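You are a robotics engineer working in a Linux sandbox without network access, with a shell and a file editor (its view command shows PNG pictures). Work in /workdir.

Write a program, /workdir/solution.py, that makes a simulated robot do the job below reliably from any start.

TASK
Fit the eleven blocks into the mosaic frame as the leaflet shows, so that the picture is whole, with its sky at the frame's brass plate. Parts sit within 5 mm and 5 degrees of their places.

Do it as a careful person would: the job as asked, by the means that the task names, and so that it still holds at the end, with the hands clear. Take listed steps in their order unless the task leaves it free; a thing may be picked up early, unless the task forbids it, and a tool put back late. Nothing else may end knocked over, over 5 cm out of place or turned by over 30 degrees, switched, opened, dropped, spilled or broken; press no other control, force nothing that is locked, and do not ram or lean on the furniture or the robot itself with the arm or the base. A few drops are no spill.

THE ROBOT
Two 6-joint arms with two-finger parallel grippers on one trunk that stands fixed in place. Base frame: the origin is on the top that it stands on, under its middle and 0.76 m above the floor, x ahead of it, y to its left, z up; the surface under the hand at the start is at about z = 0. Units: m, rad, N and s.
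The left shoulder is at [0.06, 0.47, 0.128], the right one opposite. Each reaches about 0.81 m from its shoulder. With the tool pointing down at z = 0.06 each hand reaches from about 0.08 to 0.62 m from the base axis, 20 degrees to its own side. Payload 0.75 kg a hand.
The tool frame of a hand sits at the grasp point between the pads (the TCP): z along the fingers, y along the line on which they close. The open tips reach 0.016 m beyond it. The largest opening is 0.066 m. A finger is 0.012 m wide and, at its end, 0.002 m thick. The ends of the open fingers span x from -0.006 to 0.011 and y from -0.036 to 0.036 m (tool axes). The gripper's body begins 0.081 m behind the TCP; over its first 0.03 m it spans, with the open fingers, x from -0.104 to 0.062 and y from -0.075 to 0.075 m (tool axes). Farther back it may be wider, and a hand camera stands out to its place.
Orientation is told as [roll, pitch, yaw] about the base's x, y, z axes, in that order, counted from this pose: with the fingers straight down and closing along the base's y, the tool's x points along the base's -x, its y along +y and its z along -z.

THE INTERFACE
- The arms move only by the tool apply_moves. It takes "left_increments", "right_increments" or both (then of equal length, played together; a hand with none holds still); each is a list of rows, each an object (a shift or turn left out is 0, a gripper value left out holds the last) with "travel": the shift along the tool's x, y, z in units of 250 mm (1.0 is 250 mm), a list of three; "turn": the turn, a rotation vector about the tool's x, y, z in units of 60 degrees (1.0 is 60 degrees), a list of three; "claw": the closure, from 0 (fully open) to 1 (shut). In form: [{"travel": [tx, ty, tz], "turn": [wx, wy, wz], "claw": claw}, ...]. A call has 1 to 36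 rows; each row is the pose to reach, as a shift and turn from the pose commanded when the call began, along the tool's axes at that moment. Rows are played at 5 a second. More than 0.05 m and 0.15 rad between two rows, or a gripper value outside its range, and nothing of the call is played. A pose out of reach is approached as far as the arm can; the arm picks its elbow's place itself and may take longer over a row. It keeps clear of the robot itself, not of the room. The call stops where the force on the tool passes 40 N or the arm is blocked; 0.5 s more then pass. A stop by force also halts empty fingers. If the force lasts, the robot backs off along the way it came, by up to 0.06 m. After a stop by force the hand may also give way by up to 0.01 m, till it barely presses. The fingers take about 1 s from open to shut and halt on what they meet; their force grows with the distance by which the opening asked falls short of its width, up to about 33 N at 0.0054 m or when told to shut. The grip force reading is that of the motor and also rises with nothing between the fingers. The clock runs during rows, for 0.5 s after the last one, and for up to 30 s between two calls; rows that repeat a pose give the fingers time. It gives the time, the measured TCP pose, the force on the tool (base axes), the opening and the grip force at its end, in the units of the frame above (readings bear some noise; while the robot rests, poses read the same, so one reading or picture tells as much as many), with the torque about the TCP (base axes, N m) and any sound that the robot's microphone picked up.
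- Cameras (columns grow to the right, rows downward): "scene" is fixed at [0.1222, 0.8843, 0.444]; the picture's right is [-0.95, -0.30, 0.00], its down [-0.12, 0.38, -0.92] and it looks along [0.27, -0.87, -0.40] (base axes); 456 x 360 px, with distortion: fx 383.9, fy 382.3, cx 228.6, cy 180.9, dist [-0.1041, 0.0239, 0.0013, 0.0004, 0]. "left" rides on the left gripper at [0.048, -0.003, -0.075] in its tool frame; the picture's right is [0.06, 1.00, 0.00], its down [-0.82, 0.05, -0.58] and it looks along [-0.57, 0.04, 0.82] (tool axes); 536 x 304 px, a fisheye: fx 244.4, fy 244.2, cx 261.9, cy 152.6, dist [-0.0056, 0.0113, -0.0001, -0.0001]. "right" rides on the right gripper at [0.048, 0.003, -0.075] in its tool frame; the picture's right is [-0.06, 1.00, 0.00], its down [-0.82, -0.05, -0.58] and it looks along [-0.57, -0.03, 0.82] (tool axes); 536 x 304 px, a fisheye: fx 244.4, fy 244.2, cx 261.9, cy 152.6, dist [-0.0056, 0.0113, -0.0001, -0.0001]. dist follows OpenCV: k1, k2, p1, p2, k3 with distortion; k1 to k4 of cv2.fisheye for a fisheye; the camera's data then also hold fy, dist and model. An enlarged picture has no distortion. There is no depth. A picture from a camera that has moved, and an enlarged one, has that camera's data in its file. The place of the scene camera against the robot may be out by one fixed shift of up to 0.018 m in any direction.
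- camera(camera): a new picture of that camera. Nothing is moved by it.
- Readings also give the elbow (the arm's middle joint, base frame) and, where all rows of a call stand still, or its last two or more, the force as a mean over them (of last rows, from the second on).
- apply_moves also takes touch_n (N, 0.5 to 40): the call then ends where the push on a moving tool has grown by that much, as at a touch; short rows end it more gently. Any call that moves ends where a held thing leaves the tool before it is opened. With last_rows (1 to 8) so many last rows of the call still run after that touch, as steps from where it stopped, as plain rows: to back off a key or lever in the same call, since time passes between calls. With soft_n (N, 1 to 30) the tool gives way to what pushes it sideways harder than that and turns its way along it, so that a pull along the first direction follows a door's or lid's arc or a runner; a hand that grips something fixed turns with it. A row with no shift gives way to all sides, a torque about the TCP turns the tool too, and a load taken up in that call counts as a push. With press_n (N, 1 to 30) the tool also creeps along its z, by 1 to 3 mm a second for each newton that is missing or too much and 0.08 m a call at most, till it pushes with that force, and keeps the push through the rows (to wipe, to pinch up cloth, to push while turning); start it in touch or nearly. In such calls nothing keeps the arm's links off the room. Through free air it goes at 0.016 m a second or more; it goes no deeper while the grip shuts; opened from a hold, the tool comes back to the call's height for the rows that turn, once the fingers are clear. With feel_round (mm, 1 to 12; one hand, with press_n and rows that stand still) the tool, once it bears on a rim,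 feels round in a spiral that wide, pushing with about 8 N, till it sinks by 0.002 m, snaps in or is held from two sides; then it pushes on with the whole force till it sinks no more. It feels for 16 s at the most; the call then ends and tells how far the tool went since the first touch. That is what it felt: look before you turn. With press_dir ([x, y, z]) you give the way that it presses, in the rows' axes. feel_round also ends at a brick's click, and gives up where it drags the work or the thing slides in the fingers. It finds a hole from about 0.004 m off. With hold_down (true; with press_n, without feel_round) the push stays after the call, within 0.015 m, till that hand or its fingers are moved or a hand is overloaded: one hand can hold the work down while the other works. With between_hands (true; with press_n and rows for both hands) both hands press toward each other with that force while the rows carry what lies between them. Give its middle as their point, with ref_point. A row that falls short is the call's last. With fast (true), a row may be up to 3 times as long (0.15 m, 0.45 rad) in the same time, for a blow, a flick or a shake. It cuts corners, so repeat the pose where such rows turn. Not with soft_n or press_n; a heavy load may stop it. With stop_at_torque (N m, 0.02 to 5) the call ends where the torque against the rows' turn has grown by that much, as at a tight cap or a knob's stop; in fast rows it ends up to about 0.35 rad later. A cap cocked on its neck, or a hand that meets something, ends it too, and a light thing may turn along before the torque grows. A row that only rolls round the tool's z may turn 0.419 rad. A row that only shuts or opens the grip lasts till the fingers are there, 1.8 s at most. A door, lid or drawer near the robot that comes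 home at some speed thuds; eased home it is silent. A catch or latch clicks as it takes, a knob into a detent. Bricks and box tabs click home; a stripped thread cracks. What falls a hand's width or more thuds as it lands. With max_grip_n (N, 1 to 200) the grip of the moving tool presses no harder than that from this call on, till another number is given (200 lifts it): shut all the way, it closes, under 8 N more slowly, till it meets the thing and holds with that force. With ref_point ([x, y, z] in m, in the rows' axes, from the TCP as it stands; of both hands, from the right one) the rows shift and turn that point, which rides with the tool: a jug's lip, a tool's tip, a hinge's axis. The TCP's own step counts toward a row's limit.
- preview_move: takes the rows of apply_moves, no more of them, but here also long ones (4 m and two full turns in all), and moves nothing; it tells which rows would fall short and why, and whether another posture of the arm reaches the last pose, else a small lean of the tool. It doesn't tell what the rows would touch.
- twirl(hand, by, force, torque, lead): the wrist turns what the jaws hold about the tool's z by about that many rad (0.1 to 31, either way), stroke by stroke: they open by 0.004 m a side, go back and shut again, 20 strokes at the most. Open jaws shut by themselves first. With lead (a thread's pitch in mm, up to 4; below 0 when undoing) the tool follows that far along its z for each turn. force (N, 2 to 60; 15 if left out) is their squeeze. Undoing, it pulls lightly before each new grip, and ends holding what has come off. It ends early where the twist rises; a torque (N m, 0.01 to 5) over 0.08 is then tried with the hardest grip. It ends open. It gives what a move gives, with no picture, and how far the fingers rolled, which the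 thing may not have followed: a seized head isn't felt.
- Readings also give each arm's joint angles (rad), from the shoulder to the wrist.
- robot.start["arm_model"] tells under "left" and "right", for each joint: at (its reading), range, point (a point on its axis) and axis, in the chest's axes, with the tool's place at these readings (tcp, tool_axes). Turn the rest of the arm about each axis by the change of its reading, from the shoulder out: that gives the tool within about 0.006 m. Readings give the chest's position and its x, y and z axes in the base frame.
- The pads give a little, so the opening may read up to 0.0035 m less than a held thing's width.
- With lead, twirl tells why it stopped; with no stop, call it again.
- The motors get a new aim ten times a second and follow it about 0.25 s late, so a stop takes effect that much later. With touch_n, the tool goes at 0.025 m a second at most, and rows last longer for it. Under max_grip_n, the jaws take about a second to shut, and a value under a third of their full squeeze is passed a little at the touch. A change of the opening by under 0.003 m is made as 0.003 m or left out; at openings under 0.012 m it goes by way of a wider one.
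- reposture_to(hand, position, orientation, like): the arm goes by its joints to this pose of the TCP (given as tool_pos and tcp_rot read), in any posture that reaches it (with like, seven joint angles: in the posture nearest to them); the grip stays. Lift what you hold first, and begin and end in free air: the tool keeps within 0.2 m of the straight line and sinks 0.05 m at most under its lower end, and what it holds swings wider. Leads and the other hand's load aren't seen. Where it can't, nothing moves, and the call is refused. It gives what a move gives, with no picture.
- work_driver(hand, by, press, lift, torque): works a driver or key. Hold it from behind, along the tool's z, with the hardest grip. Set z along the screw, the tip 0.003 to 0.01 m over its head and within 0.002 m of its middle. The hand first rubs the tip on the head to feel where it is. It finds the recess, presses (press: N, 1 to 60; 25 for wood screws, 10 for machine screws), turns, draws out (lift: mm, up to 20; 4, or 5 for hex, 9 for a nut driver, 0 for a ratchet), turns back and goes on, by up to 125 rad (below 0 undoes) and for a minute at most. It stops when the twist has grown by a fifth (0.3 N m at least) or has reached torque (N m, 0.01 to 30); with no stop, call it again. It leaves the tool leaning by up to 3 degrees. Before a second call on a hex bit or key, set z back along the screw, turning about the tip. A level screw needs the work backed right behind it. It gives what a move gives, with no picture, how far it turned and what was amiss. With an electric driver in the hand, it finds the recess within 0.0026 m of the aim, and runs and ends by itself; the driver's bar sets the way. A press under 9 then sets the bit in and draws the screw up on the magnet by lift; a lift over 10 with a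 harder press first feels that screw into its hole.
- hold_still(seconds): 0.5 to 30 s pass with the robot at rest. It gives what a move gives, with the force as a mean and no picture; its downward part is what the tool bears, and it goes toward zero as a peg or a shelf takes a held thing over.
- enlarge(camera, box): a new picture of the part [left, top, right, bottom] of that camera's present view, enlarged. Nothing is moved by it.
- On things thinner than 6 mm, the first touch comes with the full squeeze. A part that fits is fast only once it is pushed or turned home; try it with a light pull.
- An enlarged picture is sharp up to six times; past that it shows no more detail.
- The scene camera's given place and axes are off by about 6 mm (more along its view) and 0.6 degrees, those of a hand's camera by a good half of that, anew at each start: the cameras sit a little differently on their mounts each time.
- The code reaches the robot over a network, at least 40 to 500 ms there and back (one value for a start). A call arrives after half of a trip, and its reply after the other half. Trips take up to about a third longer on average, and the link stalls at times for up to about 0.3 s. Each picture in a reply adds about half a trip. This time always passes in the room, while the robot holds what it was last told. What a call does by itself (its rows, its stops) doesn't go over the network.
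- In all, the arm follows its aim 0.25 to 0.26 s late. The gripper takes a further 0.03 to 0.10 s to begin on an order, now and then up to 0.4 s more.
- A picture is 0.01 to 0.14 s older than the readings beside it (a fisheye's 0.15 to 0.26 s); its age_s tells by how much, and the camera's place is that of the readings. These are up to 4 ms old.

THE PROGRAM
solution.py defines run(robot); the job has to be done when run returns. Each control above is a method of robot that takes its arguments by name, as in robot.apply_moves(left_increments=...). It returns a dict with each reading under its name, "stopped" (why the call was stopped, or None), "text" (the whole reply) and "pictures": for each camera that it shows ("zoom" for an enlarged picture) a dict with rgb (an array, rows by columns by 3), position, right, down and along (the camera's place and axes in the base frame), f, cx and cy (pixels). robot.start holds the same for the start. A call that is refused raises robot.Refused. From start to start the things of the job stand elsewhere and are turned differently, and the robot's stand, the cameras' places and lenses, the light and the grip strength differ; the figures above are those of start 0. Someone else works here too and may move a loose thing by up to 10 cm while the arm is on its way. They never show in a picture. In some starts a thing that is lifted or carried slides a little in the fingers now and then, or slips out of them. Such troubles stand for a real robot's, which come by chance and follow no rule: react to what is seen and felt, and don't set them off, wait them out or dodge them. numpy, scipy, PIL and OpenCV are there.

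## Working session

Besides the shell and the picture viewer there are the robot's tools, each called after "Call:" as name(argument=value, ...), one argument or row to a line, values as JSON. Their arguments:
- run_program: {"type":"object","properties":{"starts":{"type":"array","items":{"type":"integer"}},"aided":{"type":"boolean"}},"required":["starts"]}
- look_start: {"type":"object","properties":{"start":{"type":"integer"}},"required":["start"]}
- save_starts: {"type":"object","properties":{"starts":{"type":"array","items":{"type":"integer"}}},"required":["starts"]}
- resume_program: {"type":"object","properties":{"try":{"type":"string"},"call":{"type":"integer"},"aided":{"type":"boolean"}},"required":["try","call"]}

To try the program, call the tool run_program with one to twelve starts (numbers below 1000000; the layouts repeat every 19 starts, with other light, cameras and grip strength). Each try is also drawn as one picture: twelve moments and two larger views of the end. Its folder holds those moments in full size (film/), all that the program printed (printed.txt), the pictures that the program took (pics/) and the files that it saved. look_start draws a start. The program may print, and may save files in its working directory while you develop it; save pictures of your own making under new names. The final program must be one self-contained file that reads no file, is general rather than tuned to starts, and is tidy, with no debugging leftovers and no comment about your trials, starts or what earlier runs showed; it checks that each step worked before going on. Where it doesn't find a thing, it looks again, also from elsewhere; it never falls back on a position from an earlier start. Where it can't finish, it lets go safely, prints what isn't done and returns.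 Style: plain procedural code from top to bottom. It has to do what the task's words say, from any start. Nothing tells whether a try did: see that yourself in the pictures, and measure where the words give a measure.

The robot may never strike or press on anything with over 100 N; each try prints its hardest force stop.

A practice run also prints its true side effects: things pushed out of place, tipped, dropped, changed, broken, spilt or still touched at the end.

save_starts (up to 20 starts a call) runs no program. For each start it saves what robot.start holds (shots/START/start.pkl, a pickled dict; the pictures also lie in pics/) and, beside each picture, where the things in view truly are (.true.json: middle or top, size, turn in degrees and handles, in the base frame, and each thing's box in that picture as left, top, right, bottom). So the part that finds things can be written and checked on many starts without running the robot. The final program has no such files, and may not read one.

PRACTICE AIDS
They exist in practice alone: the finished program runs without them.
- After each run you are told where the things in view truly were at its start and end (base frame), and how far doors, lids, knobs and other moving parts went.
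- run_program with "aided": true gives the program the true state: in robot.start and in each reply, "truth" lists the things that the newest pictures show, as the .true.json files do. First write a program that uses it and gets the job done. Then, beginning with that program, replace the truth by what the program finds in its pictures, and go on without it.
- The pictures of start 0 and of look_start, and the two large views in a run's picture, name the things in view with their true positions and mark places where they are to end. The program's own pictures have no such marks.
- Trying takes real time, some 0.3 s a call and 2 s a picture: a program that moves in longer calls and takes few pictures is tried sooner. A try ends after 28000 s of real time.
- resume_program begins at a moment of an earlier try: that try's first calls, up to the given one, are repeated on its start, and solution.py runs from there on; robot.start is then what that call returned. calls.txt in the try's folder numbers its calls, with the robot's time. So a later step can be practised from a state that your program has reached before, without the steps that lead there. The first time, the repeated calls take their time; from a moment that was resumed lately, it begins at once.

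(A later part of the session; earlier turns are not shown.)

```bash
cd /workdir; cat src/g_task.py
```

```text
# ---------------------------------------------------------------- handling the blocks

# Where each block is pushed once it is in, east and north of its place in millimetres. That lies
# beyond what it then touches, so the blocks close up and those to come have all the room there is.
SNUG = {"S": (-4, 4), "h": (-5, 4), "m": (-6, 4), "c": (-7, -2), "T": (-4, -2), "k": (4, 4),
        "P": (5, 5), "N": (-5, 5), "Z": (0, 5), "L": (2, 5), "B": (-4, 4)}
# The blocks that go in between two others, with the one to their west and the one to their east.
BETWEEN = {"P": "mk", "N": "Tm", "Z": "NP"}


def pick(job, arm, key, grip):
    """Close in on the block, looking twice on the way, take it and lift it."""
    job.tried.append((key, grip.tool))
    make_way(job, arm)
    go(job, arm, job.blocks[key] @ grip.tool @ pose([0, 0, -0.05]), grip.opening)
    for back, reach in ((DEPTH + 0.007, 0.012), (0, 0.003)):
        moved = sight_block(job, arm, key, reach)
        scene, tool = scenery(job, job.blocks), job.blocks[key] @ grip.tool
        if moved > reach + 0.002 or pick_cost(job, arm, scene, tool, grip, 0.0024 + grip.slack / 4) == np.inf:
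            raise Setback("the %s block lies differently than was thought" % NAMES[key])
        if back:
            straight(job, arm, tool @ pose([0, 0, -back]))
    leeway = np.clip(distance(carry(tool, finger_points(grip.opening)), scene.low) / 3, 0.0008, 0.0015)
    settle(job, arm, tool @ pose([0, 0, -DEPTH - 0.004]), TIP, leeway, 3)
    inch(job, arm, tool @ pose([0, 0, -0.004]), TIP, leeway)
    settle(job, arm, tool, TIP, leeway)
    say(job, "  at grip", mm(gap(tool @ pose(TIP), tool_of(job, arm) @ pose(TIP))))  #D
    if miss(job, arm, tool, TIP)[1] > 0.0047 - grip.least:
        raise Setback("the fingers did not get down beside the %s block" % NAMES[key])
    hold = inv(squared(inv(job.blocks[key]) @ tool_of(job, arm)))
    hold[1, 3] -= carry(hold @ grip.closed, TIP)[1]
    if grip.draw:
        set_fingers(job, arm, 0, 6)
        say(job, "  soft", arm.width, job.off(key, tool_of(job, arm) @ hold)); take_view(job, arm); say(job, "  ", job.off(key, tool_of(job, arm) @ hold))  #D
        tool = shifted(tool, [-grip.draw, 0, 0.004])
        straight(job, arm, tool, 0.005)
        job.blocks[key] = tool @ hold
        take_view(job, arm); say(job, "  drawn", arm.width, job.off(key, tool_of(job, arm) @ hold))  #D
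    set_fingers(job, arm, 0)
    if abs(arm.width - grip.width + 0.0015) > 0.004:
        say(job, "  width", arm.width)  #D
        set_fingers(job, arm, grip.opening)
        raise Setback("the fingers missed the %s block" % NAMES[key])
    arm.held, arm.hold = key, hold
    del job.blocks[key]
    straight(job, arm, shifted(tool, [0, 0, 0.025]))
    sight_load(job, arm)
    job.tried.pop()


def withdraw(job, arm, key, reach):
    """Lift the hand off the block and see where the block has come to lie."""
    above = shifted(tool_of(job, arm), [0, 0, 0.025])
    inch(job, arm, shifted(above, [0, 0, -0.013]), TIP, 0.001)
    straight(job, arm, above, rest=0)
    back = above @ pose([0, 0, -0.02])
    clear = strain(job, arm, scenery(job, job.blocks), [back], finger_points(WIDEST), 0.002) < np.inf
    straight(job, arm, back if clear else above, opening=WIDEST, rest=5 if arm.width < EMPTY else 3)
    sight_block(job, arm, key, reach)


def let_go(job, arm):
    """Stop pushing, open the fingers a little and withdraw."""
    key = arm.held
    job.blocks[key], arm.held = resting(job, key, tool_of(job, arm) @ arm.hold), None
    arm.way = np.zeros(6)
    play(job, arm, [arm.joints - lag(arm, arm.joints, arm.way)] * 3, min(arm.width + PLAY + 0.002, WIDEST))
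    withdraw(job, arm, key, 0.006)


def drag(job, key, move):
    """Press the closed fingertips lightly on the block's top and draw it along."""
    arm, before = move.arm, carry(job.blocks[key], move.spot)
    make_way(job, arm)
    go(job, arm, move.tool @ pose([0, 0, -0.05]), WIDEST)
    moved = sight_block(job, arm, key, 0.012)
    tool = shifted(move.tool, carry(job.blocks[key], move.spot) - before)
    postures = trace(job, arm, tool, move.shift)
    if moved > 0.014 or not postures:
        raise Setback("the %s block lies differently than was thought" % NAMES[key])
    set_fingers(job, arm, 0)
    straight(job, arm, shifted(tool, [0, 0, 0.008]))
    settle(job, arm, shifted(tool, [0, 0, 0.005]), TIP, 0.0015, 2)
    follow(job, arm, np.linspace(arm.joints, postures[0], 4)[1:])
    say(job, "  pressed", mm(gap(tool @ pose(TIP), tool_of(job, arm) @ pose(TIP))), job.reply[arm.name + "_wrist_force"])  #D
    follow(job, arm, postures[1:])
    say(job, "  dragged", mm(move.shift), mm(gap(tool @ pose(TIP), tool_of(job, arm) @ pose(TIP))), job.reply[arm.name + "_wrist_force"])  #D
    if np.linalg.norm(move.shift) > 0.02:
        job.blocks[key] = shifted(job.blocks[key], move.shift)
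    withdraw(job, arm, key, 0.012)


def foot_of(arm):
    return carry(arm.hold, [0, 0, -THICK])


def let_fall(job, arm):
    """Open the fingers and draw them away behind the block, which is then to be looked for."""
    key, tool = arm.held, tool_of(job, arm)
    place = tool @ arm.hold
    take_view(job, arm); say(job, "  before", mm(carry(place, block_points(key))[:, 2].min()), job.off(key, place))  #D
    job.lost[key], arm.held = place[:3, 3], None
    set_fingers(job, arm, min(arm.width + 0.012, WIDEST))
    take_view(job, arm); say(job, "  opened", job.off(key, place))  #D
    straight(job, arm, shifted(tool, [*-0.03 * place[:2, 2], 0.008]))
    take_view(job, arm); say(job, "  drawn", job.off(key, place))  #D
    straight(job, arm, shifted(tool_of(job, arm), [0, 0, 0.025]))


def set_down(job, arm, tool):
    """Put the held block down where it is when the tool has this pose."""
    place = tool @ arm.hold
    go(job, arm, shifted(tool, [0, 0, HOVER]))
    sight_load(job, arm)
    straight(job, arm, shifted(place, [0, 0, 0.007]) @ inv(arm.hold))
    sink(job, arm, place @ inv(arm.hold), foot_of(arm), 0.004, 0)
    if is_upright(inv(arm.hold)):
        let_go(job, arm)
    else:
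        let_fall(job, arm)


def put_aside(job, arm):
    """Set the held block down on the nearest free place, else where it is."""
    key, tool, scene = arm.held, tool_of(job, arm), scenery(job, job.blocks)
    grip, load = new_grip(TIP, np.eye(3), arm.width, 0), load_of(key, arm.hold, arm.width)
    for stage in stages(job, key, scene, [tool @ arm.hold]):
        goal = release(key, stage, inv(arm.hold))
        if pick_cost(job, arm, scene, goal, grip) < 0.5 and route(job, arm, scene, tool, shifted(goal, [0, 0, HOVER]), load):
            break
    else:
        goal = resting(job, key, tool @ arm.hold) @ inv(arm.hold)
    set_down(job, arm, goal)


# ---------------------------------------------------------------- fitting a block

def near_home(job, key, east, north, up, yaw=0):
    """The block's pose in the room when it is this far from its place."""
    return job.mosaic @ home(key) @ pose([east, north, up], [0, 0, yaw])


def offset(job, key):
    """How far the block lies from its place: east, north, up and turns about these."""
    return gap(home(key), inv(job.mosaic) @ job.blocks[key])


def inward_of(key):
    """The way, east and north, that leads the block away from the rims that it lies against."""
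    rows, columns = np.nonzero(TILING == key)
    return np.array([int(0 in columns) - int(6 in columns), int(5 in rows) - int(0 in rows)])


def entry(job, key):
    """East, north and yaw at which the block best passes between its neighbours, its room there and the tightest way."""
    solids = np.vstack([boxes(GROUND)] + [block_boxes(other, job.blocks[other]) for other in job.seated])
    points = at_height(np.vstack([outline(key), walk(outline(key), 0.003)[0]]), -THICK / 2)
    liked = np.r_[3.5 * inward_of(key), 0]

    def room(shift):
        return distances(carry(near_home(job, key, *shift[:2] * MM, 0, shift[2] / 50), points), solids) / MM

    best = minimize(lambda shift: np.exp(-room(shift) / 0.7).sum() + 0.03 * ((shift - liked) ** 2 * [1, 1, 4]).sum(),
                    np.zeros(3), method="Powell").x
    tightest = min(np.eye(3)[:2], key=lambda way: max(room(best + 1.5 * way).min(), room(best - 1.5 * way).min()))
    return best * [MM, MM, 1 / 50], room(best).min() * MM, tightest


def sight_both(job, arm):
    """Look at the held block and the frame; gives the height of the block's highest corner over the floor."""
    view = sight_load(job, arm)
    if view is None:
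        raise Setback("the %s block is not seen in the hand" % NAMES[arm.held])
    job.frame_seen = sight_frame(job, arm, view)
    if not job.frame_seen: say(job, "SETBACK", "(frame not seen)")  #D
    say(job, "   NOW", mm(gap(home(arm.held) @ pose([0, 0, -THICK]), inv(job.mosaic) @ tool_of(job, arm) @ arm.hold @ pose([0, 0, -THICK]))), "off", job.off(arm.held, tool_of(job, arm) @ arm.hold))  #D
    return carry(tool_of(job, arm) @ arm.hold, at_height(outline(arm.held), -THICK))[:, 2].max() - FLOOR_Z


def pass_neighbours(job, arm, attempt):
    """Lower the held block's foot between the blocks that lie in the frame; gives east, north and yaw."""
    key = arm.held
    for height in (0.005, None):
        sight_both(job, arm)
        if height and not job.frame_seen and attempt == 0:
            trace_frame(job)
            raise Setback("the frame is not where it was")
        shift, room, tightest = entry(job, key)
        leeway = np.clip(room / 2, 0.0007, 0.002)
        say(job, "  entry", mm(shift), "room", mm(room), tightest)  #D
        shift[:2] += 0.0007 * (attempt > 1) * np.array([np.cos(2.4 * attempt), np.sin(2.4 * attempt)])
        tool = near_home(job, key, *shift[:2], THICK, shift[2]) @ inv(arm.hold)
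        if height:
            settle(job, arm, raised(arm, tool, height), foot_of(arm), max(leeway, 0.001))
    if not sink(job, arm, tool, foot_of(arm), leeway, 0.005):
        say(job, "  rub")  #D
        rub = [near_home(job, key, *(shift + tightest * size * MM)[:2], THICK - 0.005, shift[2]) @ inv(arm.hold)
               for size in (0, 2.5, -2.5, 3.5, -3.5, 0)]
        follow(job, arm, line(job, arm, rub, 0.002) or [arm.joints])
    if sight_both(job, arm) > THICK - 0.0015 and room < 0.01:
        raise Setback("the %s block caught on a neighbour" % NAMES[key])
    return shift


def pass_rim(job, arm, attempt, east, north, yaw):
    """Push the held block clear of the rim, which is lower, and take it down as far as the fingers can go."""
    key, inward = arm.held, inward_of(arm.held)
    east, north = np.where(inward, np.maximum((2.5 + min(attempt, 3) / 2) * MM, inward * [east, north]) * inward, [east, north])
    tool = near_home(job, key, east, north, RIM_Z - FLOOR_Z, 0 if inward.any() else yaw) @ inv(arm.hold)
    fingers, scene = carry(inv(arm.hold), finger_points(arm.width + PLAY + 0.003)), scenery(job, job.blocks)
    rise = next((z for z in np.arange(0.002, 0.012, 0.0005)
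                 if distance(carry(near_home(job, key, 0, 0, z), fingers), scene.low) > 0), 0.012)
    say(job, "  rise", mm(rise))  #D
    sink(job, arm, tool, foot_of(arm), 0.0015, RIM_Z - FLOOR_Z - rise)
    if sight_both(job, arm) > max(rise + 0.004, 0.008):
        raise Setback("the %s block caught on the rim" % NAMES[key])
    return rise


def insert(job, arm):
    key = arm.held
    attempt, job.attempts[key] = job.attempts[key], job.attempts[key] + 1
    go(job, arm, near_home(job, key, 0, 0, HOVER) @ inv(arm.hold))
    rise = pass_rim(job, arm, attempt, *pass_neighbours(job, arm, attempt))
    settle(job, arm, near_home(job, key, *np.array(SNUG[key]) * MM, rise) @ inv(arm.hold), foot_of(arm), 0.0015, 3)
    let_go(job, arm)


def make_room(job, key):
    """If the two blocks that this one goes between lie close, draw one of them aside; tells whether it did."""
    if key not in BETWEEN or key != waiting(job)[0] or job.shoves[key] > job.attempts[key] // 2 + 1:
        return False
    cells = [CELLS[other][np.argmin(np.linalg.norm(CELLS[other] + gap(home(key), home(other))[:2], axis=1))]
             for other in BETWEEN[key]]
    west, east = (offset(job, other)[0] - offset(job, other)[5] * cell[1] for other, cell in zip(BETWEEN[key], cells))
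    say(job, "  between", mm(west), mm(east))  #D
    if east - west > 0.0015:
        return False
    job.shoves[key] += 1
    which = int(east + west < 0)
    shift = job.mosaic[:3, 0] * ((0.008 - east) if which else (-0.008 - west))
    move = stroke(job, BETWEEN[key][which], [cells[which]], shift)
    if move:
        drag(job, BETWEEN[key][which], move)
    return bool(move)


def is_seated(job, key):
    off, top = offset(job, key), carry(job.blocks[key], at_height(outline(key), 0))[:, 2].max()
    if np.hypot(*off[:2]) < 0.05 and key not in job.seated: say(job, "SEAT", key, mm(off), mm(top - SEAT_Z))  #D
    return is_nearly_seated(job, key) and np.hypot(*off[:2]) < 0.007 and abs(off[5]) < 0.08 and top < SEAT_Z + 0.0035


def is_nearly_seated(job, key):
    off = offset(job, key)
    return np.hypot(*off[:2]) < 0.014 and abs(off[5]) < 0.2 and off[2] < 0.013 and tilt_of(job.blocks[key]) < ASKEW


def press_home(job, key):
    """A stroke that presses on the block where it stands highest and draws it to its place, or None."""
    spots = sorted(SPOTS[key], key=lambda spot: -round(carry(job.blocks[key], [*spot, 0])[2] / 0.004))
    shift = np.r_[0.004 * inward_of(key) - offset(job, key)[:2], -max(offset(job, key)[2], 0) / 2]
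    return stroke(job, key, spots[:3], job.mosaic[:3, :3] @ shift)


# ---------------------------------------------------------------- the job

def take_on(job, key, arm, grip, stage):
    """Carry out a plan: take the block and put it down on its way, or fit it."""
    pick(job, arm, key, grip)
    if stage is not None:
        set_down(job, arm, release(key, stage, inv(arm.hold)))
    elif can_seat(job, arm):
        insert(job, arm)


def carry_on(job, arm, key):
    """Go on with the block that a hand still holds: try again to fit it, or put it down to take it anew."""
    if sight_load(job, arm) and arm.held == key and job.attempts[key] % 4 < 3 and can_seat(job, arm):
        insert(job, arm)
    else:
        job.attempts[arm.held] += 1
        put_aside(job, arm)


def move_on(job, key):
    """Fit a loose block, or do what has to come first: make room for it, draw it along or put it somewhere handier."""
    nearly = is_nearly_seated(job, key)
    if not nearly and make_room(job, key):
        return
    job.presses[key] += nearly
    steps = None if nearly and job.presses[key] % 3 else plan(job, key, grips(key, job.blocks[key]))
    if not steps and not nearly:
        look_closer(job, key)
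        steps = plan(job, key, grips(key, job.blocks[key])) or plan(job, key, skew_grips(job, key))
    if steps:
        take_on(job, key, *steps)
        return
    move = press_home(job, key) if nearly else way_out(job, key)
    if move is None:
        forget(job, key)
        raise Setback("the %s block can be neither gripped nor drawn" % NAMES[key])
    drag(job, key, move)


def free(job, key):
    """Bring the block out if it lies tight against the furniture, where the least nudge would shut it in."""
    for arm in job.arms:
        if arm.held:
            put_aside(job, arm)
    if not search(job, [key], job.lost.get(key)) or can_grip(job, key, job.blocks[key], {}, 0.5):
        return True
    move_on(job, key)
    return False


def advance(job, key):
    """Take the block that is due one step on; tells whether it is due no longer."""
    for arm in job.arms:
        if arm.held:
            carry_on(job, arm, key)
            return False
    if not search(job, [key], job.lost.get(key)):
        raise Setback("the %s block was not found" % NAMES[key])
    if is_nearly_seated(job, key) and not is_seated(job, key):
        inspect(job, [key])
    if key in job.blocks and is_seated(job, key):
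        job.seated.append(key)
    elif key in job.blocks and waiting(job)[0] == key:
        move_on(job, key)
    return waiting(job)[:1] != [key]


def check_whole(job):
    """Look over the finished picture, one half with each hand; only blocks that lie flat in place stay seated."""
    keys = sorted(job.seated, key=lambda key: job.blocks[key][1, 3])
    for half in (keys[:6], keys[6:]):
        half = [key for key in half if key in job.blocks]
        inspect(job, half)
        job.seated += [key for key in half if key in job.blocks and is_seated(job, key)]
    return not waiting(job)


def stand_by(job):
    """Bring both hands to their own sides, where their moves begin."""
    for arm in job.arms:
        reposture(job, arm, parked(arm))
    return True


def clear_hand(job, arm):
    if arm.held:
        put_aside(job, arm)
    park(job, arm)
    return True


def recover(job):
    """After a setback, get the hands clear and note a block that has left them."""
    for arm in job.arms:
        tool = tool_of(job, arm)
        back_off(job, arm)
        if arm.held and arm.width < EMPTY:
            job.lost[arm.held], arm.held = (tool @ arm.hold)[:3, 3], None


def persist(job, tries, step, *subject):
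    """Repeat a step till it tells that it is done, recovering from whatever goes wrong; tells whether it got done."""
    for _ in range(tries):
        try:
            if job.shaken:
                recover(job)
            job.shaken = False
            if step(job, *subject):
                return True
        except Exception as trouble:
            say(job, "SETBACK", trouble if isinstance(trouble, Setback) else __import__("traceback").format_exc())  #D
            job.shaken, job.trouble = True, str(trouble)
    return False


def assemble(job):
    """Do the job; tells whether the picture was seen to be whole."""
    if not (persist(job, 2, stand_by) and persist(job, 4, calibrate)):
        return False
    persist(job, 2, search, list(NAMES))
    for key in list(job.blocks):
        persist(job, 5, free, key)
    for _ in range(4 * len(NAMES)):
        if not waiting(job):
            if persist(job, 1, check_whole):
                return True
        elif not persist(job, 16, advance, waiting(job)[0]):
            return False
    return False


def run(robot):
    job = SimpleNamespace(
        robot=robot, arms=[new_arm(robot.start, "left", 1), new_arm(robot.start, "right", -1)],
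        room=ROUGH_ROOM, mosaic=np.eye(4), doubt=None, frame_seen=False,
        blocks={}, seated=[], lost={}, tried=[], attempts=Counter(), shoves=Counter(), presses=Counter(),
        shaken=False, trouble="none")
    debug(job)  #D
    whole = assemble(job)
    for arm in job.arms:
        if not persist(job, 3, clear_hand, arm):
            print("Not done: the %s hand is not clear." % arm.name)
    if whole:
        print("The picture is whole.")
    else:
        print("Not done: the picture was not seen whole. Blocks not in place: %s. Last trouble: %s."
              % (", ".join(NAMES[key] for key in waiting(job)) or "none", job.trouble))
    say(job, "END", "".join(job.seated), worst(job)); pickle.dump(job.log, open("log.pkl", "wb"))  #D
```

```bash
cd /workdir; cut -c1-260 runs/047_start400/say.txt | grep -v "inch" | head -90; cat dev/lib.py
```

```text
4 7s mount left 0.96 [7.3 0.1 -2.6 -2.5 0.2 2.0]
8 14s    frame 0.80 0.82 0.73 [0.7 0.4 0.5 1.9 3.2 1.3] moved [1.0 -0.2 -0.2 -6.9 -4.6 -1.8]
11 21s    frame 0.95 0.98 0.66 [0.2 0.7 0.4 2.3 1.6 1.8] moved [-1.1 1.4 0.5 -0.3 8.6 -1.9]
14 28s    frame 0.95 0.99 0.83 [0.9 0.2 0.5 1.4 2.8 1.8] moved [-0.1 -0.6 -0.8 -0.8 -7.5 0.3]
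14 28s calibrated left [True, True, True] [-5.5 -10.2 12.9 2.8 5.5 -53.0] [345.0 1.0 -0.1 -0.1 -0.0 0.4]
17 36s mount right 0.97 [-3.1 -0.7 6.1 -0.9 -0.5 1.7]
21 43s    frame 0.87 0.9 0.64 [0.7 0.5 0.6 2.4 3.6 1.3] moved [1.9 -0.6 -0.2 1.7 6.4 -2.6]
24 50s    frame 0.94 0.97 0.64 [0.3 0.7 0.4 2.3 1.8 2.0] moved [-1.5 -0.3 -0.8 -2.1 -1.9 -1.1]
27 57s    frame 0.83 0.85 0.88 [0.9 0.2 0.4 1.5 3.5 1.6] moved [3.7 0.9 1.3 5.3 5.7 1.8]
27 57s calibrated right [True, True, True] [-17.5 -8.5 6.8 66.6 1.0 1.2] [346.7 4.6 -0.1 -0.1 0.0 4.1]
29 62s found S 0.93 off [-0.3 0.1 1.2] yaw -0.4 tilt 9.3/9
29 62s found h 0.9 off [-0.4 -0.6 0.7] yaw -0.8 tilt 0.0/0
29 62s doubtful c 0.63 off [0.2 -0.9 0.9] yaw -0.0 tilt 0.0/0
29 62s found k 0.87 off [0.4 -0.6 -0.9] yaw -0.1 tilt 0.0/0
29 62s found P 0.82 off [-2.1 -2.1 2.8] yaw -0.5 tilt 0.0/0
39 85s round m 4 0.74 [-0.2 -0.5 0.7] yaw 0.4 tilt 32.1/33;
39 85s found m 0.74 off [-0.2 -0.5 0.7] yaw 0.4 tilt 32.1/33
42 97s found N 0.82 off [-0.8 -1.8 -2.7] yaw 0.2 tilt 0.0/0
42 97s found Z 0.91 off [-0.5 -2.4 -3.2] yaw -0.1 tilt 0.0/0
42 97s found L 0.88 off [0.6 -1.1 -5.4] yaw 0.2 tilt 7.2/0
42 97s found B 0.94 off [0.1 -1.7 -2.8] yaw 0.1 tilt 0.0/0
44 105s found T 0.95 off [-1.2 -3.2 -0.4] yaw 0.1 tilt 0.0/0
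47 112s found c 0.85 off [1.6 0.1 -2.6] yaw -0.3 tilt 0.0/0
47 112s plan m right cost 5.14 at [-5.0 14.0 -10.0] width 0.02 yaw 75 pitch 0 closing [-0.24  0.06 -0.97] open [28.0] draw 0 room [12.1 -2.4] stage [-180.0 -120.0 20.0 0.0 0.0 2094.4]
49 122s   sight m 0.62 moved [-0.1 0.1 -0.1 0.3 -2.7 -6.2] off [-0.2 -0.3 0.6] yaw 0.1 tilt 32.0/33
51 124s   sight m 0.7 moved [1.9 0.9 -0.9 -0.2 1.7 1.6] off [1.7 0.6 -0.3] yaw 0.2 tilt 32.1/33
58 132s   at grip [1.2 3.5 4.7 8.5 -17.8 12.0]
60 135s SETBACK no clear way for the right arm
71 153s   before [0.4] [0.9 1.4 0.7] yaw -7.5 tilt 44.7/45
73 154s   opened [-2.1 0.4 2.7] yaw -4.5 tilt 44.7/33
75 156s   drawn [-9.1 -4.6 7.7] yaw -5.5 tilt 44.7/0
79 166s found m 0.93 off [-1.3 -1.3 -2.1] yaw -0.5 tilt 0.0/0
79 166s plan S right cost 2.4 at [0.0 0.0 -8.5] width 0.055 yaw 90 pitch 0 closing [-1.  0.  0.] open [66.0] draw 0 room [32.7 5.5] stage [-90.0 -360.0 29.0 0.0 0.0 1570.8]
82 174s   sight S 0.87 moved [-0.2 -1.4 -2.5 -6.1 -16.3 0.2] off [-0.3 -1.3 -1.3] yaw -0.3 tilt 9.0/9
84 176s   sight S 0.91 moved [0.3 -0.0 0.6 -13.5 4.6 0.0] off [-0.0 -1.5 -0.7] yaw -0.3 tilt 8.2/9
88 180s   at grip [1.5 -0.2 1.1 -6.7 17.9 7.9]
91 183s    load S 0.9 width 0.054 slid [1.0 -0.1 -1.0 -16.4 2.6 2.3] off [0.4 -1.1 -0.1] yaw 0.4 tilt 8.3/9
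95 194s    load S 0.89 width 0.054 slid [0.0 -0.0 -0.1 -2.2 3.3 -1.9] off [-0.4 -1.3 -0.4] yaw 0.2 tilt 0.2/0
103 203s   sight S 0.88 moved [-1.8 -0.9 -1.6 6.6 -14.2 -3.5] off [-0.8 -1.2 -1.0] yaw -0.2 tilt 0.1/0
103 203s plan S right cost 0.91 at [0.0 0.0 -6.5] width 0.055 yaw 0 pitch 28 closing [0. 1. 0.] open [66.0] draw 0 room [33.3 5.5] stage None
105 209s   sight S 0.93 moved [0.6 0.5 0.5 0.3 1.8 0.5] off [-0.2 -0.7 -0.5] yaw -0.1 tilt 0.1/0
107 211s   sight S 0.93 moved [-0.1 -0.1 0.4 -0.5 0.5 1.2] off [-0.3 -0.8 -0.1] yaw -0.1 tilt 0.1/0
110 214s   at grip [0.8 1.4 0.6 -4.5 3.7 -2.6]
113 217s    load S 0.9 width 0.054 slid [-0.2 -0.1 -1.4 -2.6 2.0 -5.8] off [-0.1 -0.4 0.1] yaw -0.0 tilt 0.6/0
116 226s    load S 0.82 width 0.054 slid [-1.7 0.0 4.0 0.4 -63.5 3.5] off [1.9 0.6 0.7] yaw 0.0 tilt 3.9/5
116 226s    frame 0.75 0.8 0.34 [0.4 0.6 0.3 4.0 2.8 1.0] moved [-1.6 -0.1 -0.8 1.4 0.7 1.3]
116 226s    NOW [1.2 -1.8 29.0 -6.0 -66.7 1.8] off [0.3 0.5 -0.0] yaw 0.1 tilt 3.8/5
116 226s   entry [3.5 -3.5 0.0] room [22.0] [1. 0. 0.]
121 230s    load S 0.8 width 0.054 slid [0.1 0.0 -0.1 1.8 -13.7 0.5] off [-0.0 0.3 -0.4] yaw 0.5 tilt 2.6/3
121 230s    frame 0.76 0.81 0.3 [0.6 0.8 0.3 4.9 5.0 1.6] moved [-0.1 -0.2 0.4 3.1 4.0 0.9]
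121 230s    NOW [6.3 -1.4 21.0 -22.7 -37.8 27.1] off [-0.2 0.1 0.0] yaw 0.6 tilt 2.5/3
121 230s   entry [3.5 -3.5 0.0] room [22.0] [1. 0. 0.]
125 233s    load S 0.79 width 0.054 slid [0.0 -0.0 0.0 -0.2 -1.8 -0.0] off [-0.7 -0.6 -0.1] yaw -0.0 tilt 3.5/3
125 233s    frame 0.78 0.84 0.28 [0.5 0.7 0.3 4.8 4.7 1.6] moved [0.2 0.1 -0.0 0.8 1.3 1.2]
125 233s    NOW [6.0 -4.9 9.9 -35.7 -49.9 18.1] off [-0.5 -0.5 -0.1] yaw 0.0 tilt 3.5/3
125 233s   rise [2.0]
132 239s    load S 0.8 width 0.054 slid [0.0 0.0 -0.0 0.5 -0.8 0.3] off [0.2 -0.7 0.3] yaw -0.2 tilt 3.4/3
132 239s    frame 0.85 0.91 0.28 [0.4 0.6 0.3 4.3 4.0 1.6] moved [-0.3 -0.1 -0.2 -0.5 -1.8 -0.6]
132 239s    NOW [5.2 -4.4 2.1 -39.3 -44.0 13.5] off [-0.1 -0.8 0.1] yaw -0.2 tilt 3.4/3
140 247s    frame 0.85 0.89 0.42 [0.4 0.7 0.3 4.2 2.5 1.0] moved [-0.8 -0.2 -0.1 -2.6 -4.7 -1.1]
140 247s   sight S 0.76 moved [-1.2 -1.3 -1.9 6.3 -12.8 -2.8] off [-1.2 -0.2 -0.8] yaw 0.1 tilt 0.6/0
140 247s SEAT S [-0.9 0.8 -0.8 -0.2 -10.2 1.6] [-0.6]
140 247s SEAT S [-0.9 0.8 -0.8 -0.2 -10.2 1.6] [-0.6]
140 247s plan h right cost 0.79 at [0.0 0.0 -7.5] width 0.055 yaw 0 pitch 15 closing [0. 1. 0.] open [66.0] draw 0 room [31.9 5.5] stage None
142 253s   sight h 0.88 moved [-0.3 -0.9 0.6 -3.7 25.8 -1.2] off [0.7 -1.4 -0.6] yaw -0.3 tilt 0.0/0
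144 255s   sight h 0.95 moved [0.1 -0.3 0.3 -0.0 0.5 2.7] off [0.8 -1.7 -0.3] yaw -0.2 tilt 0.0/0
148 260s   at grip [-0.7 -0.0 0.1 -13.3 14.9 3.2]
151 263s    load h 0.89 width 0.054 slid [0.4 -0.0 -0.0 -1.5 -1.2 6.3] off [-0.1 -1.6 -0.8] yaw -0.6 tilt 0.5/1
154 268s    load h 0.83 width 0.054 slid [0.2 -0.0 -0.3 6.1 -4.0 6.4] off [-1.2 -1.0 0.2] yaw -0.2 tilt 1.3/1
154 268s    frame 0.83 0.91 0.34 [0.4 0.5 0.3 2.3 2.7 1.4] moved [-0.3 0.0 0.3 -2.5 -1.6 -1.0]
154 268s    NOW [3.2 -2.6 30.5 -14.2 -19.0 -4.7] off [-1.5 -1.0 0.5] yaw -0.3 tilt 1.4/1
154 268s   entry [2.0 -3.5 -0.5] room [3.8] [0. 1. 0.]
157 271s    load h 0.84 width 0.054 slid [-0.0 0.0 0.0 4.8 -2.6 0.9] off [-1.3 -1.4 0.1] yaw -0.8 tilt 1.5/1
157 271s    frame 0.83 0.93 0.33 [0.4 0.5 0.3 2.2 2.8 1.5] moved [0.1 0.3 -0.1 -1.1 0.5 -0.0]
157 271s    NOW [3.3 -2.4 24.0 -14.8 -22.1 3.7] off [-1.3 -1.1 0.0] yaw -0.8 tilt 1.5/1
157 271s   entry [1.9 -3.5 -0.5] room [3.8] [0. 1. 0.]
161 274s    load h 0.83 width 0.054 slid [-0.6 0.0 3.3 5.7 -6.5 -6.8] off [-1.4 -0.8 0.6] yaw -0.3 tilt 2.8/4
161 274s    frame 0.83 0.88 0.33 [0.4 0.4 0.2 2.1 2.5 1.5] moved [0.2 -0.1 -0.0 -0.1 -0.6 -0.4]
161 274s    NOW [4.3 -3.5 9.6 -27.8 -39.3 11.3] off [-1.2 -0.9 0.6] yaw -0.4 tilt 2.8/4
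161 274s   rise [2.0]
165 277s    load h 0.83 width 0.054 slid [-0.2 0.0 0.1 1.6 -0.1 -3.9] off [-1.1 -1.0 0.7] yaw -0.4 tilt 3.6/4
165 277s    frame 0.81 0.91 0.32 [0.3 0.4 0.2 2.0 2.3 1.4] moved [0.1 0.0 0.0 0.6 1.2 -0.0]
165 277s    NOW [4.5 -5.5 1.7 -43.8 -44.4 10.9] off [-1.0 -1.0 0.7] yaw -0.4 tilt 3.6/4
173 285s    frame 0.83 0.96 0.44 [0.5 0.5 0.3 2.3 2.4 1.3] moved [-1.1 -1.3 0.1 -0.4 -1.6 -0.7]
173 285s   sight h 0.8 moved [-1.5 -3.2 -0.3 19.3 -10.7 -9.2] off [-2.2 -2.0 -0.1] yaw -0.3 tilt 0.0/0
173 285s SEAT h [-1.0 0.8 -0.1 0.1 0.0 -4.4] [-0.1]
173 285s SEAT h [-1.0 0.8 -0.1 0.1 0.0 -4.4] [-0.1]
173 285s plan m right cost 3.9 at [0.0 35.0 -6.5] width 0.027 yaw 90 pitch 28 closing [-1.  0.  0.] open [42.0] draw 0 room [8.5 7.5] stage [0.0 -300.0 29.0 0.0 0.0 3141.6]
174 291s SETBACK the right arm was stopped: out of reach
176 293s plan m right cost 3.97 at [0.0 28.0 -5.8] width 0.027 yaw 90 pitch 38 closing [-1.  0.  0.] open [42.0] draw 0 room [13.8 7.5] stage [0.0 -300.0 29.0 0.0 0.0 3141.6]
import pickle,time,sys,os,glob
for _f in sorted(glob.glob('/workdir/src/[a-z]_*.py'))+['/workdir/src/0_debug.py']: exec(compile(open(_f).read(),_f,'exec'))
from ld import load,sheet
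campose=read_camera;readpose=read_tool
def draw(im,view,key,place,col,camera=None):
    camera=view.camera if camera is None else camera
    if key in NAMES: cv2.polylines(im,[np.int32(np.clip(project(view,carry(inv(camera)@place,at_height(outline(key),0))),-9999,9999)*16)],True,col,1,cv2.LINE_AA,4)
    else:
        for x,y in ((98.5,84.5),(112.5,98.5)):
            for a in project(view,carry(inv(camera)@place,at_height(walk(rectangle(-x,x,-y,y)*MM,.004)[0],RIM_Z))):cv2.circle(im,tuple(np.int32(np.clip(a,-9,999))),1,col,-1)
def start_of(d): return pickle.load(open('/workdir/shots/%d/start.pkl'%(int(d.split('start')[1])%19),'rb'))
def view_of(e,lens=None):
    v=new_view(e['picture'],e['camera']);hide_fingers(v,e['mount'],e['width'])
    vv,u=(np.indices(v.hidden.shape)-v.centre[::-1,None,None])/v.f;s=np.hypot(u,vv)+1e-9
    v.hidden[np.abs(152.6+244.4*np.arctan(s)*vv/s-152)>152]=1
    return v
MOS=pose(turn=[0,0,-np.pi/2])
def shown(e):
    v=view_of(e);im=e['picture']['rgb'].copy();im[v.hidden>0]//=2
    for k,p in e['found'].items():
        if p is not None:draw(im,v,k,p,(255,0,255),e['frame_fit'].camera if 'frame_fit' in e and not e['held'] and e.get('frame_ok') else None)
    if 'frame_fit' in e:
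        r=e['frame_fit']
        for k,p in r.places.items():draw(im,v,k,p,(0,255,0),r.camera)
    cv2.putText(im,'%d %s %s'%(e['call'],e['hand'],e['held'] or ''),(5,22),0,.7,(255,255,0),2);return im
def job_at(d,call=None):
    L=load(d);st=start_of(d);V=[e for e in L if e['tag']=='view' and (call is None or e['call']<=call)];e=V[-1]
    job=SimpleNamespace(arms=[new_arm(st,'left',1),new_arm(st,'right',-1)],room=e['room'],mosaic=MOS,blocks=dict(e['blocks'],**e['found']),seated=list(e['seated']),tried=[],lost={},attempts=Counter(),shoves=Counter(),presses=Counter())
    for a in job.arms:
        m=[v for v in V if v['hand']==a.name][-1];a.offsets=m['offsets'];a.mount=m['mount'];a.joints=a.command=m['joints'] if m is e else parked(a)
        if m is e: a.held,a.hold,a.width=e['held'],e['hold'],e['width']
    return job
```

```bash
cd /workdir; cat src/e_look.py; cat dev/t33.py
```

```text
# ---------------------------------------------------------------- looking

CLEAR, SURE, LIKELY, POSSIBLE, FAINT = 0.85, 0.7, 0.6, 0.5, 0.4
SEATED_SLACK = np.array([0.001, 0.001, 0.0002, 0.003, 0.003, 0.02])
LEVEL_SLACK = np.array([0.005, 0.005, 0.005, 0.004, 0.004, 0.1])
TILTED_SLACK = np.array([0.005, 0.005, 0.0007, 0.004, 0.004, 0.02])
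HELD_SLACK = np.array([0.003, 0.003, 0.003, 0.02, 0.02, 0.03])
ROUGH_ROOM = pose([0.33, -0.04, 0])  # where the room's origin, under the frame's middle, is sought first


def take_view(job, arm):
    """An enlarged picture from the hand, without the fingers and what lies outside the camera's own picture."""
    lens = job.robot.start["pictures"][arm.name]
    rows = len(lens["rgb"])
    box = [int(lens["cx"] - 165), 0, int(lens["cx"] + 165), rows]
    picture = job.robot.enlarge(camera=arm.name, box=box)["pictures"]["zoom"]
    arm.joints = inverse(arm, read_camera(picture) @ inv(arm.told_mount))
    view = new_view(picture, tool_of(job, arm) @ arm.mount)
    hide_fingers(view, arm.mount, arm.width)
    v, u = (np.indices(view.hidden.shape) - view.centre[::-1, None, None]) / view.f
    slant = np.hypot(u, v) + 1e-9
    view.hidden[np.abs(lens["cy"] + lens["f"] * np.arctan(slant) * v / slant - rows / 2) > rows / 2] = 1
    job.calls += 1; view.entry = dict(tag="view", call=job.calls, hand=arm.name, picture=picture, camera=view.camera, mount=arm.mount, width=arm.width, joints=arm.joints, offsets=arm.offsets, room=job.room, held=arm.held, hold=arm.hold, blocks=dict(job.blocks), seated=list(job.seated), truth=job.truth(), found={}); job.log.append(view.entry)  #D
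    return view


def viewpoint(target, angles, back):
    return pose(target, Rotation.from_euler("xyz", angles).as_matrix() @ DOWN) @ pose([0, 0, -back])


def covers_of(job, key):
    return {other: job.blocks[other] for other in job.blocks if other != key}


def sight_frame(job, arm, view, reaches=(0.004, 0.012)):
    """Find the camera's place from the frame and the blocks in it, and theirs in turn; tells whether it could."""
    covers = {key: job.blocks[key] for key in job.blocks if key not in job.seated}
    if arm.held:
        covers[arm.held] = tool_of(job, arm) @ arm.hold
    places = dict({key: levelled(job.blocks[key], SEAT_Z) for key in job.seated}, frame=job.mosaic)
    slacks = dict({key: SEATED_SLACK for key in job.seated}, frame=FIXED)
    results = []
    for reach in reaches:
        pixels = reach * view.f / (1.2 * (view.camera[2, 3] - SEAT_Z))
        results.append(fit(view, places, slacks, np.r_[np.geomspace(max(pixels, 6), 3, 6), 2.5],
                           reach * np.array([0.7, 0.7, 0.7, 3, 3, 3]), covers=covers))
        if results[-1].agreement > SURE:
            break
    result = max(results, key=lambda each: each.agreement)
    say(job, "   frame", *["%.2f" % r.agreement for r in results], round(result.support["frame"][BORDER], 2), round(result.share["frame"], 2), mm(np.diag(result.doubt) ** 0.5), "moved", mm(gap(tool_of(job, arm), result.camera @ inv(arm.mount)))); view.entry["frame_fit"] = result  #D
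    if result.agreement < POSSIBLE:
        return False
    view.camera = result.camera
    learn(job, arm, result.camera @ inv(arm.mount), result.doubt)
    for key in list(job.seated):
        if result.share[key] > 0.25 and result.support[key][PRINT] > POSSIBLE:
            job.blocks[key] = result.places[key]
        elif result.share[key] > 0.6 and max(result.support[key]) < 0.2:
            say(job, "SETBACK", "(%s is gone)" % key)  #D
            forget(job, key)
    return True


def park(job, arm):
    if np.abs(arm.joints - parked(arm)).max() > 0.1:
        go(job, arm, tool_of(job, arm, parked(arm)), None if arm.held else WIDEST)


def make_way(job, arm):
    park(job, job.arms[1 - job.arms.index(arm)])


def look_at(job, arm, target, back):
    """A view of a spot from as nearly above as the arm can get, or None."""
    make_way(job, arm)
    scene, load = scenery(job, job.blocks), finger_points(WIDEST)
    leans = sorted(np.mgrid[-2:3, -2:3].reshape(2, -1).T * 0.22, key=np.linalg.norm)
    for roll, pitch in leans:
        goal = viewpoint(target, [roll, pitch, 0], back)
        joints = posture(job, arm, goal)
        if (joints is not None and (margins(joints) > [0.015, 0.1, 0.18, 0.3, 0.1, 0.1]).all()
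                and min(room_for(job, arm, scene, joints, load)) > 0.015):
            go(job, arm, goal, WIDEST)
            return take_view(job, arm)
    return None


def survey(job, arm):
    """Views of the middle of the table from one spot after another, each with the point that it is aimed at."""
    for x, y in ((-0.07, 0), (-0.12, 0), (-0.07, 0.06), (-0.07, -0.06), (0, 0), (-0.07, 0.13), (-0.07, -0.13), (-0.17, 0)):
        view = look_at(job, arm, [x, y, FLOOR_Z], 0.2)
        if view:
            yield view, np.array([x + 0.07, y, RIM_Z])


def seek_mount(job, arm):
    """Find the camera's place on the hand, with one thing after another behind the fingers till they show clearly."""
    best = (None, LIKELY)
    for view, _ in survey(job, arm):
        best = max(best, find_mount(view, arm.told_mount, arm.width), key=score_of)
        if best[1] > CLEAR:
            break
    if best[0] is None:
        raise Setback("the %s camera did not find its fingers" % arm.name)
    say(job, "mount", arm.name, round(best[1], 2), mm(gap(arm.told_mount, best[0])))  #D
    arm.mount = best[0]


def seek_frame(job, arm):
    for view, middle in survey(job, arm):
        frame = find_frame(view, middle, 0.25)
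        if frame is not None:
            return frame
    raise Setback("the %s camera did not find the frame" % arm.name)


def calibrate(job):
    """Find the frame with each hand, and from closer views of it the errors of the arm's joints."""
    job.room = ROUGH_ROOM
    job.doubt = np.diag([0.1, 0.1, 0.001, 0.001, 0.001, 0.02] + ([0.04] * 5 + [0.06]) * 2) ** 2
    for arm in job.arms:
        arm.offsets, arm.fix = np.zeros(6), np.zeros(6)
    for arm in job.arms:
        seek_mount(job, arm)
        frame, seen = seek_frame(job, arm), []
        job.mosaic = pose(turn=[0, 0, np.round(yaw_of(frame) / (np.pi / 2)) * np.pi / 2])
        learn(job, arm, job.mosaic @ inv(frame) @ tool_of(job, arm), np.diag([0.002] * 3 + [0.007] * 3) ** 2)
        for x, y, roll, yaw in ((-0.06, 0.05, 0, -1.5), (-0.05, 0, -0.45, 0.9), (0.02, 0.17, 0.2, -1.7)):
            goal = viewpoint([x, y * arm.side, FLOOR_Z], [roll * arm.side, 0, yaw * arm.side], 0.11)
            if route(job, arm, scenery(job, job.blocks), tool_of(job, arm), goal, finger_points(WIDEST)):
                go(job, arm, goal)
                seen.append(sight_frame(job, arm, take_view(job, arm), (0.012, 0.025)))
        say(job, "calibrated", arm.name, seen, mm(arm.offsets), mm(gap(np.eye(4), job.room)))  #D
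        if sum(seen) <= len(seen) / 2:
            raise Setback("the %s camera's views of the frame do not agree" % arm.name)
    return True


def trace_frame(job):
    """Look for the frame anew and, if it has been moved, note its new place and that of the blocks in it."""
    frame = levelled(seek_frame(job, next(arm for arm in job.arms if not arm.held)), 0)
    if np.linalg.norm(gap(job.mosaic, frame) * [1, 1, 0, 0, 0, 0.1]) > 0.008:
        say(job, "SETBACK", "(frame moved)", mm(gap(job.mosaic, frame)))  #D
        for key in job.seated:
            job.blocks[key] = frame @ inv(job.mosaic) @ job.blocks[key]
        job.mosaic = frame


def prefer_level(view, key, found, starts, covers):
    """Glare can feign a tilt: gives a level place and its score instead of those found, if it is nearly as good."""
    level = max((track_block(view, key, levelled(start), LEVEL_SLACK, 0.003, covers) for start in starts),
                key=score_of)
    return level if level[1] > found[1] - 0.035 else found


def is_free(job, key, place):
    """Whether nothing else is known to be at this place of the block."""
    scene = scenery(job, covers_of(job, key))
    return distance(carry(place, at_height(CELLS[key], -0.003)), np.vstack([scene.low, scene.tall])) > 0


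def look_round(job, arm, key, hints, fallen):
    """Look from all sides at a block that is not level; gives the likeliest place that the hints lead to, and its score."""
    spot, covers = np.r_[carry(hints[0], [0, 0, -THICK / 2])[:2], 0.03], covers_of(job, key)
    views = [look_at(job, arm, spot + [x, y, 0], 0.15) for x, y in ((-0.01, 0), (-0.04, 0.12), (-0.14, 0), (-0.04, -0.12))]
    views = [view for view in views if view]
    if fallen and views:
        hints = hints[:4] + [place for place, _ in find_tumbled(views[0], key, spot, covers)[:8]]
    found = [triangulate(views, key, place, covers) for place in hints]
    say(job, "round", key, len(views), *["%.2f %s;" % (s, job.off(key, p)) for p, s in sorted(found, key=score_of, reverse=True)[:3]])  #D
    return max(found, key=score_of)


def spot_block(job, arm, view, key, middle, fallen):
    """The block's likeliest place round middle, and its score; one that has fallen may lie high or any way up."""
    place, score = find_block(view, key, middle, 0.22)
    if fallen and score < SURE:
        place, score = max((place, score), find_block(view, key, middle + [0, 0, 0.027], 0.22), key=score_of)
    place = prefer_level(view, key, (place, score), [place], {})[0]
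    hints = [place] if score > POSSIBLE and tilt_of(place) > TILTED else []
    if fallen and score < SURE:
        hints += [hint for hint, mark in find_tumbled(view, key, middle - [0.02, 0, 0], covers_of(job, key)) if mark > LIKELY]
    hints = [hint for hint in hints if is_free(job, key, hint)]
    closer = look_round(job, arm, key, hints, fallen) if hints else (place, 0)
    return closer if closer[1] > (POSSIBLE if tilt_of(place) > TILTED else score) else (place, score)


def search(job, keys, near=None):
    """Look over the table, from the given place outward, till these blocks are found; tells whether they are.

    A doubtful find gets a closer look, and stands only if no view gives a better one and no other block lies there.
    """
    spots = [(x, y, 0.21) for y in (-0.3, 0.3) for x in (-0.07, 0.05)] + [(-0.19, -0.3, 0.21), (0.14, -0.27, 0.28)]
    spots += [(x, y, 0.21) for y in (0.3, -0.1, 0.1, -0.42, 0.42) for x in (-0.2, -0.11, -0.01, 0.08)]
    if near is not None:
        spots = [(near[0] + x, near[1], 0.2) for x in (-0.02, -0.11, 0.06)] + sorted(
            spots, key=lambda spot: np.hypot(spot[0] - near[0], spot[1] - near[1]))
    finds = {key: [] for key in keys}

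    def best_find(key):
        return max([find for find in finds[key] if is_free(job, key, find[0])] + [(None, POSSIBLE)], key=score_of)

    for count, (x, y, back) in enumerate(spots):
        wanted = [key for key in keys if key not in job.blocks
                  and best_find(key)[1] < (SURE if count < 5 and near is None else LIKELY)]
        if not wanted:
            break
        arm = job.arms[int(carry(job.room, [x, y, 0])[1] < 0)]
        view = look_at(job, arm, [x, y, 0.03], back)
        for key in wanted if view else ():
            place, score = spot_block(job, arm, view, key, np.array([x + 0.04, y, 0.028]), near is not None)
            if score > POSSIBLE: say(job, "found" if score > SURE else "doubtful", key, round(score, 2), "off", job.off(key, place)); view.entry["found"][key] = place  #D
            if score > SURE:
                job.blocks[key] = place
            elif score > best_find(key)[1] and is_free(job, key, place):
                finds[key].append((place, score))
                if score < LIKELY:
                    spots.insert(max(count + 1, 4), (place[0, 3] - 0.02, place[1, 3], 0.15))
    for key in sorted(keys, key=lambda key: -best_find(key)[1]):
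        if key not in job.blocks and best_find(key)[0] is not None:
            job.blocks[key] = best_find(key)[0]
    return all(key in job.blocks for key in keys)


def locate(job, view, key, reach):
    """A block's place near the one noted, and its score; without its print, one view tells little of height and tilt."""
    before, covers = job.blocks[key], covers_of(job, key)
    found = track_block(view, key, before, reach=reach, covers=covers)
    if tilt_of(before) > TILTED and not shows_print(view, before):
        starts = at_height(np.mgrid[-1:2, -1:2].reshape(2, -1).T * reach / 2, 0)
        kept = max((track_block(view, key, shifted(before, start), TILTED_SLACK, 0.003, covers) for start in starts),
                   key=score_of)
        if kept[1] > max(found[1] - 0.15, POSSIBLE) or tilt_of(before) > ASKEW:
            return kept
    if found[1] < SURE:
        found = max(found, find_block(view, key, before[:3, 3], 0.12), key=score_of)
    return prefer_level(view, key, found, [found[0], before], covers)


def sight_block(job, arm, key, reach):
    """Look at a block near the hand and note where it and those beside it are now; tells how far it seems moved."""
    view, before = take_view(job, arm), job.blocks[key]
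    if np.abs(carry(inv(job.mosaic), before[:3, 3])[:2]).max() < 0.11:
        sight_frame(job, arm, view)
    place, score = locate(job, view, key, reach)
    say(job, "  sight", key, round(score, 2), "moved", mm(gap(before, place)), "off", job.off(key, place)); view.entry["found"][key] = place  #D
    if score < (POSSIBLE if tilt_of(before) < ASKEW else FAINT):
        forget(job, key)
        raise Setback("the %s block is not where it was" % NAMES[key])
    job.blocks[key] = place
    for other, was in covers_of(job, key).items():
        if other not in job.seated and np.linalg.norm(gap(was, place)[:3]) < 0.13:
            now, score = track_block(view, other, was, reach=max(reach, 0.006), covers=covers_of(job, other))
            if score > SURE:
                job.blocks[other] = now
                view.entry["found"][other] = now  #D
    return np.abs(gap(before, place)[:3]).max()


def look_closer(job, key):
    """Note the block's place from nearby, which is truer than from afar."""
    middle = carry(job.blocks[key], [0, 0, -THICK / 2])
    arm = job.arms[int(carry(job.room, middle)[1] < 0)]
    if any(look_at(job, arm, middle + [x, 0, 0], back) for x, back in ((-0.02, 0.07), (-0.04, 0.08), (-0.05, 0.11))):
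        sight_block(job, arm, key, 0.012)


def forget(job, key):
    job.lost[key] = job.blocks.pop(key)[:3, 3]
    job.seated = [other for other in job.seated if other != key]


def inspect(job, keys):
    """Look at these blocks in the frame from above, with the hand that is nearer."""
    x, y, _ = np.mean([job.blocks[key][:3, 3] for key in keys], 0)
    arm = job.arms[int(carry(job.room, [x, y, 0])[1] < 0)]
    view = look_at(job, arm, [x / 2 - 0.05, y / 2, SEAT_Z], 0.11)
    job.seated = [key for key in job.seated if key not in keys]
    if view is None or not sight_frame(job, arm, view, (0.004, 0.012, 0.025)):
        trace_frame(job)
        raise Setback("the frame is not where it was")
    for key in keys:
        job.blocks[key], score = locate(job, view, key, 0.005)
        say(job, "  inspect", key, round(score, 2), "off", job.off(key, job.blocks[key])); view.entry["found"][key] = job.blocks[key]  #D
        if score < POSSIBLE:
            forget(job, key)


def sight_load(job, arm):
    """Check that the block is still held and note how it sits between the fingers; gives the view if that shows it."""
    key = arm.held
    if arm.width < EMPTY:
        raise Setback("the %s block has left the hand" % NAMES[key])
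    if not is_upright(inv(arm.hold)):
        return None
    view, tool = take_view(job, arm), tool_of(job, arm)
    place, score = track_block(view, key, tool @ arm.hold, HELD_SLACK, 0.003)
    if score < SURE:
        place, score = max([(place, score)] + [
            track_block(view, key, tool @ pose(TIP, [0, pitch, 0]) @ pose([0, 0, 0.003] - TIP) @ arm.hold, reach=0.008)
            for pitch in (0, -0.2, 0.2, -0.45, 0.45)], key=score_of)
    say(job, "   load", key, round(score, 2), "width", arm.width, "slid", mm(gap(arm.hold, inv(tool) @ place)), "off", job.off(key, place)); view.entry["found"][key] = place  #D
    if score < POSSIBLE:
        return None
    arm.hold = inv(tool) @ place
    return view
from lib import *
from scipy.optimize import differential_evolution
CASES={'L7':('038_start216',40,'m'),'L13':('038_start222',38,'m'),'L14':('038_start223',26,'m'),'L15':('038_start224',24,'h'),'L3':('038_start212',40,'P'),'L1':('038_start210',36,'m'),'L1b':('038_start229',38,'m')}
def getjob(n):
    d,c,k=CASES[n];job=job_at(d,c)
    for e in load(d):
        if e['tag']=='view' and e['call']<=c:
            for kk,p in e['found'].items():
                if kk not in job.blocks: job.blocks[kk]=p
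    for a in job.arms:a.joints=a.command=parked(a)
    return job,k
if __name__=='__main__':
  for n in CASES:
    job,k=getjob(n);p=job.blocks[k]
    print(n,k,mm(p[:3,3]),'yaw',round(np.degrees(yaw_of(p))),'tilt',round(np.degrees(tilt_of(p))),mm(carry(p,at_height(outline(k),0))))
    print('    others',{o:mm(q[:2,3]) for o,q in job.blocks.items() if o!=k and np.linalg.norm(q[:2,3]-p[:2,3])<.13})
    print('    can grip',can_grip(job,k,p,{},np.inf),'plan',plan(job,k) is not None)
  ims=[]
  for n in CASES:
    job,k=getjob(n);im=np.full((420,420,3),255,np.uint8)
    P=lambda q:np.int32(np.c_[-(q[:,1]/MM+30),200-q[:,0]/MM]*[1,1]*1.0+[0,0])
    for b in FURNITURE[:3]+GROUND[1:]+((-111,111,-125,125,0,0),):
        cv2.polylines(im,[P(rectangle(*b[:4])*MM)],True,(0,0,0),1)
    for o,q in job.blocks.items():
        cv2.polylines(im,[P(carry(q,at_height(outline(o),0)))],True,(255,0,0) if o==k else (0,0,255),1);cv2.putText(im,o,tuple(P(q[None,:3,3])[0]),0,.5,(0,0,0))
    cv2.putText(im,n,(5,20),0,.7,(0,0,0),2);ims.append(im)
  sheet(ims,4,'../v/a.png',1)
```

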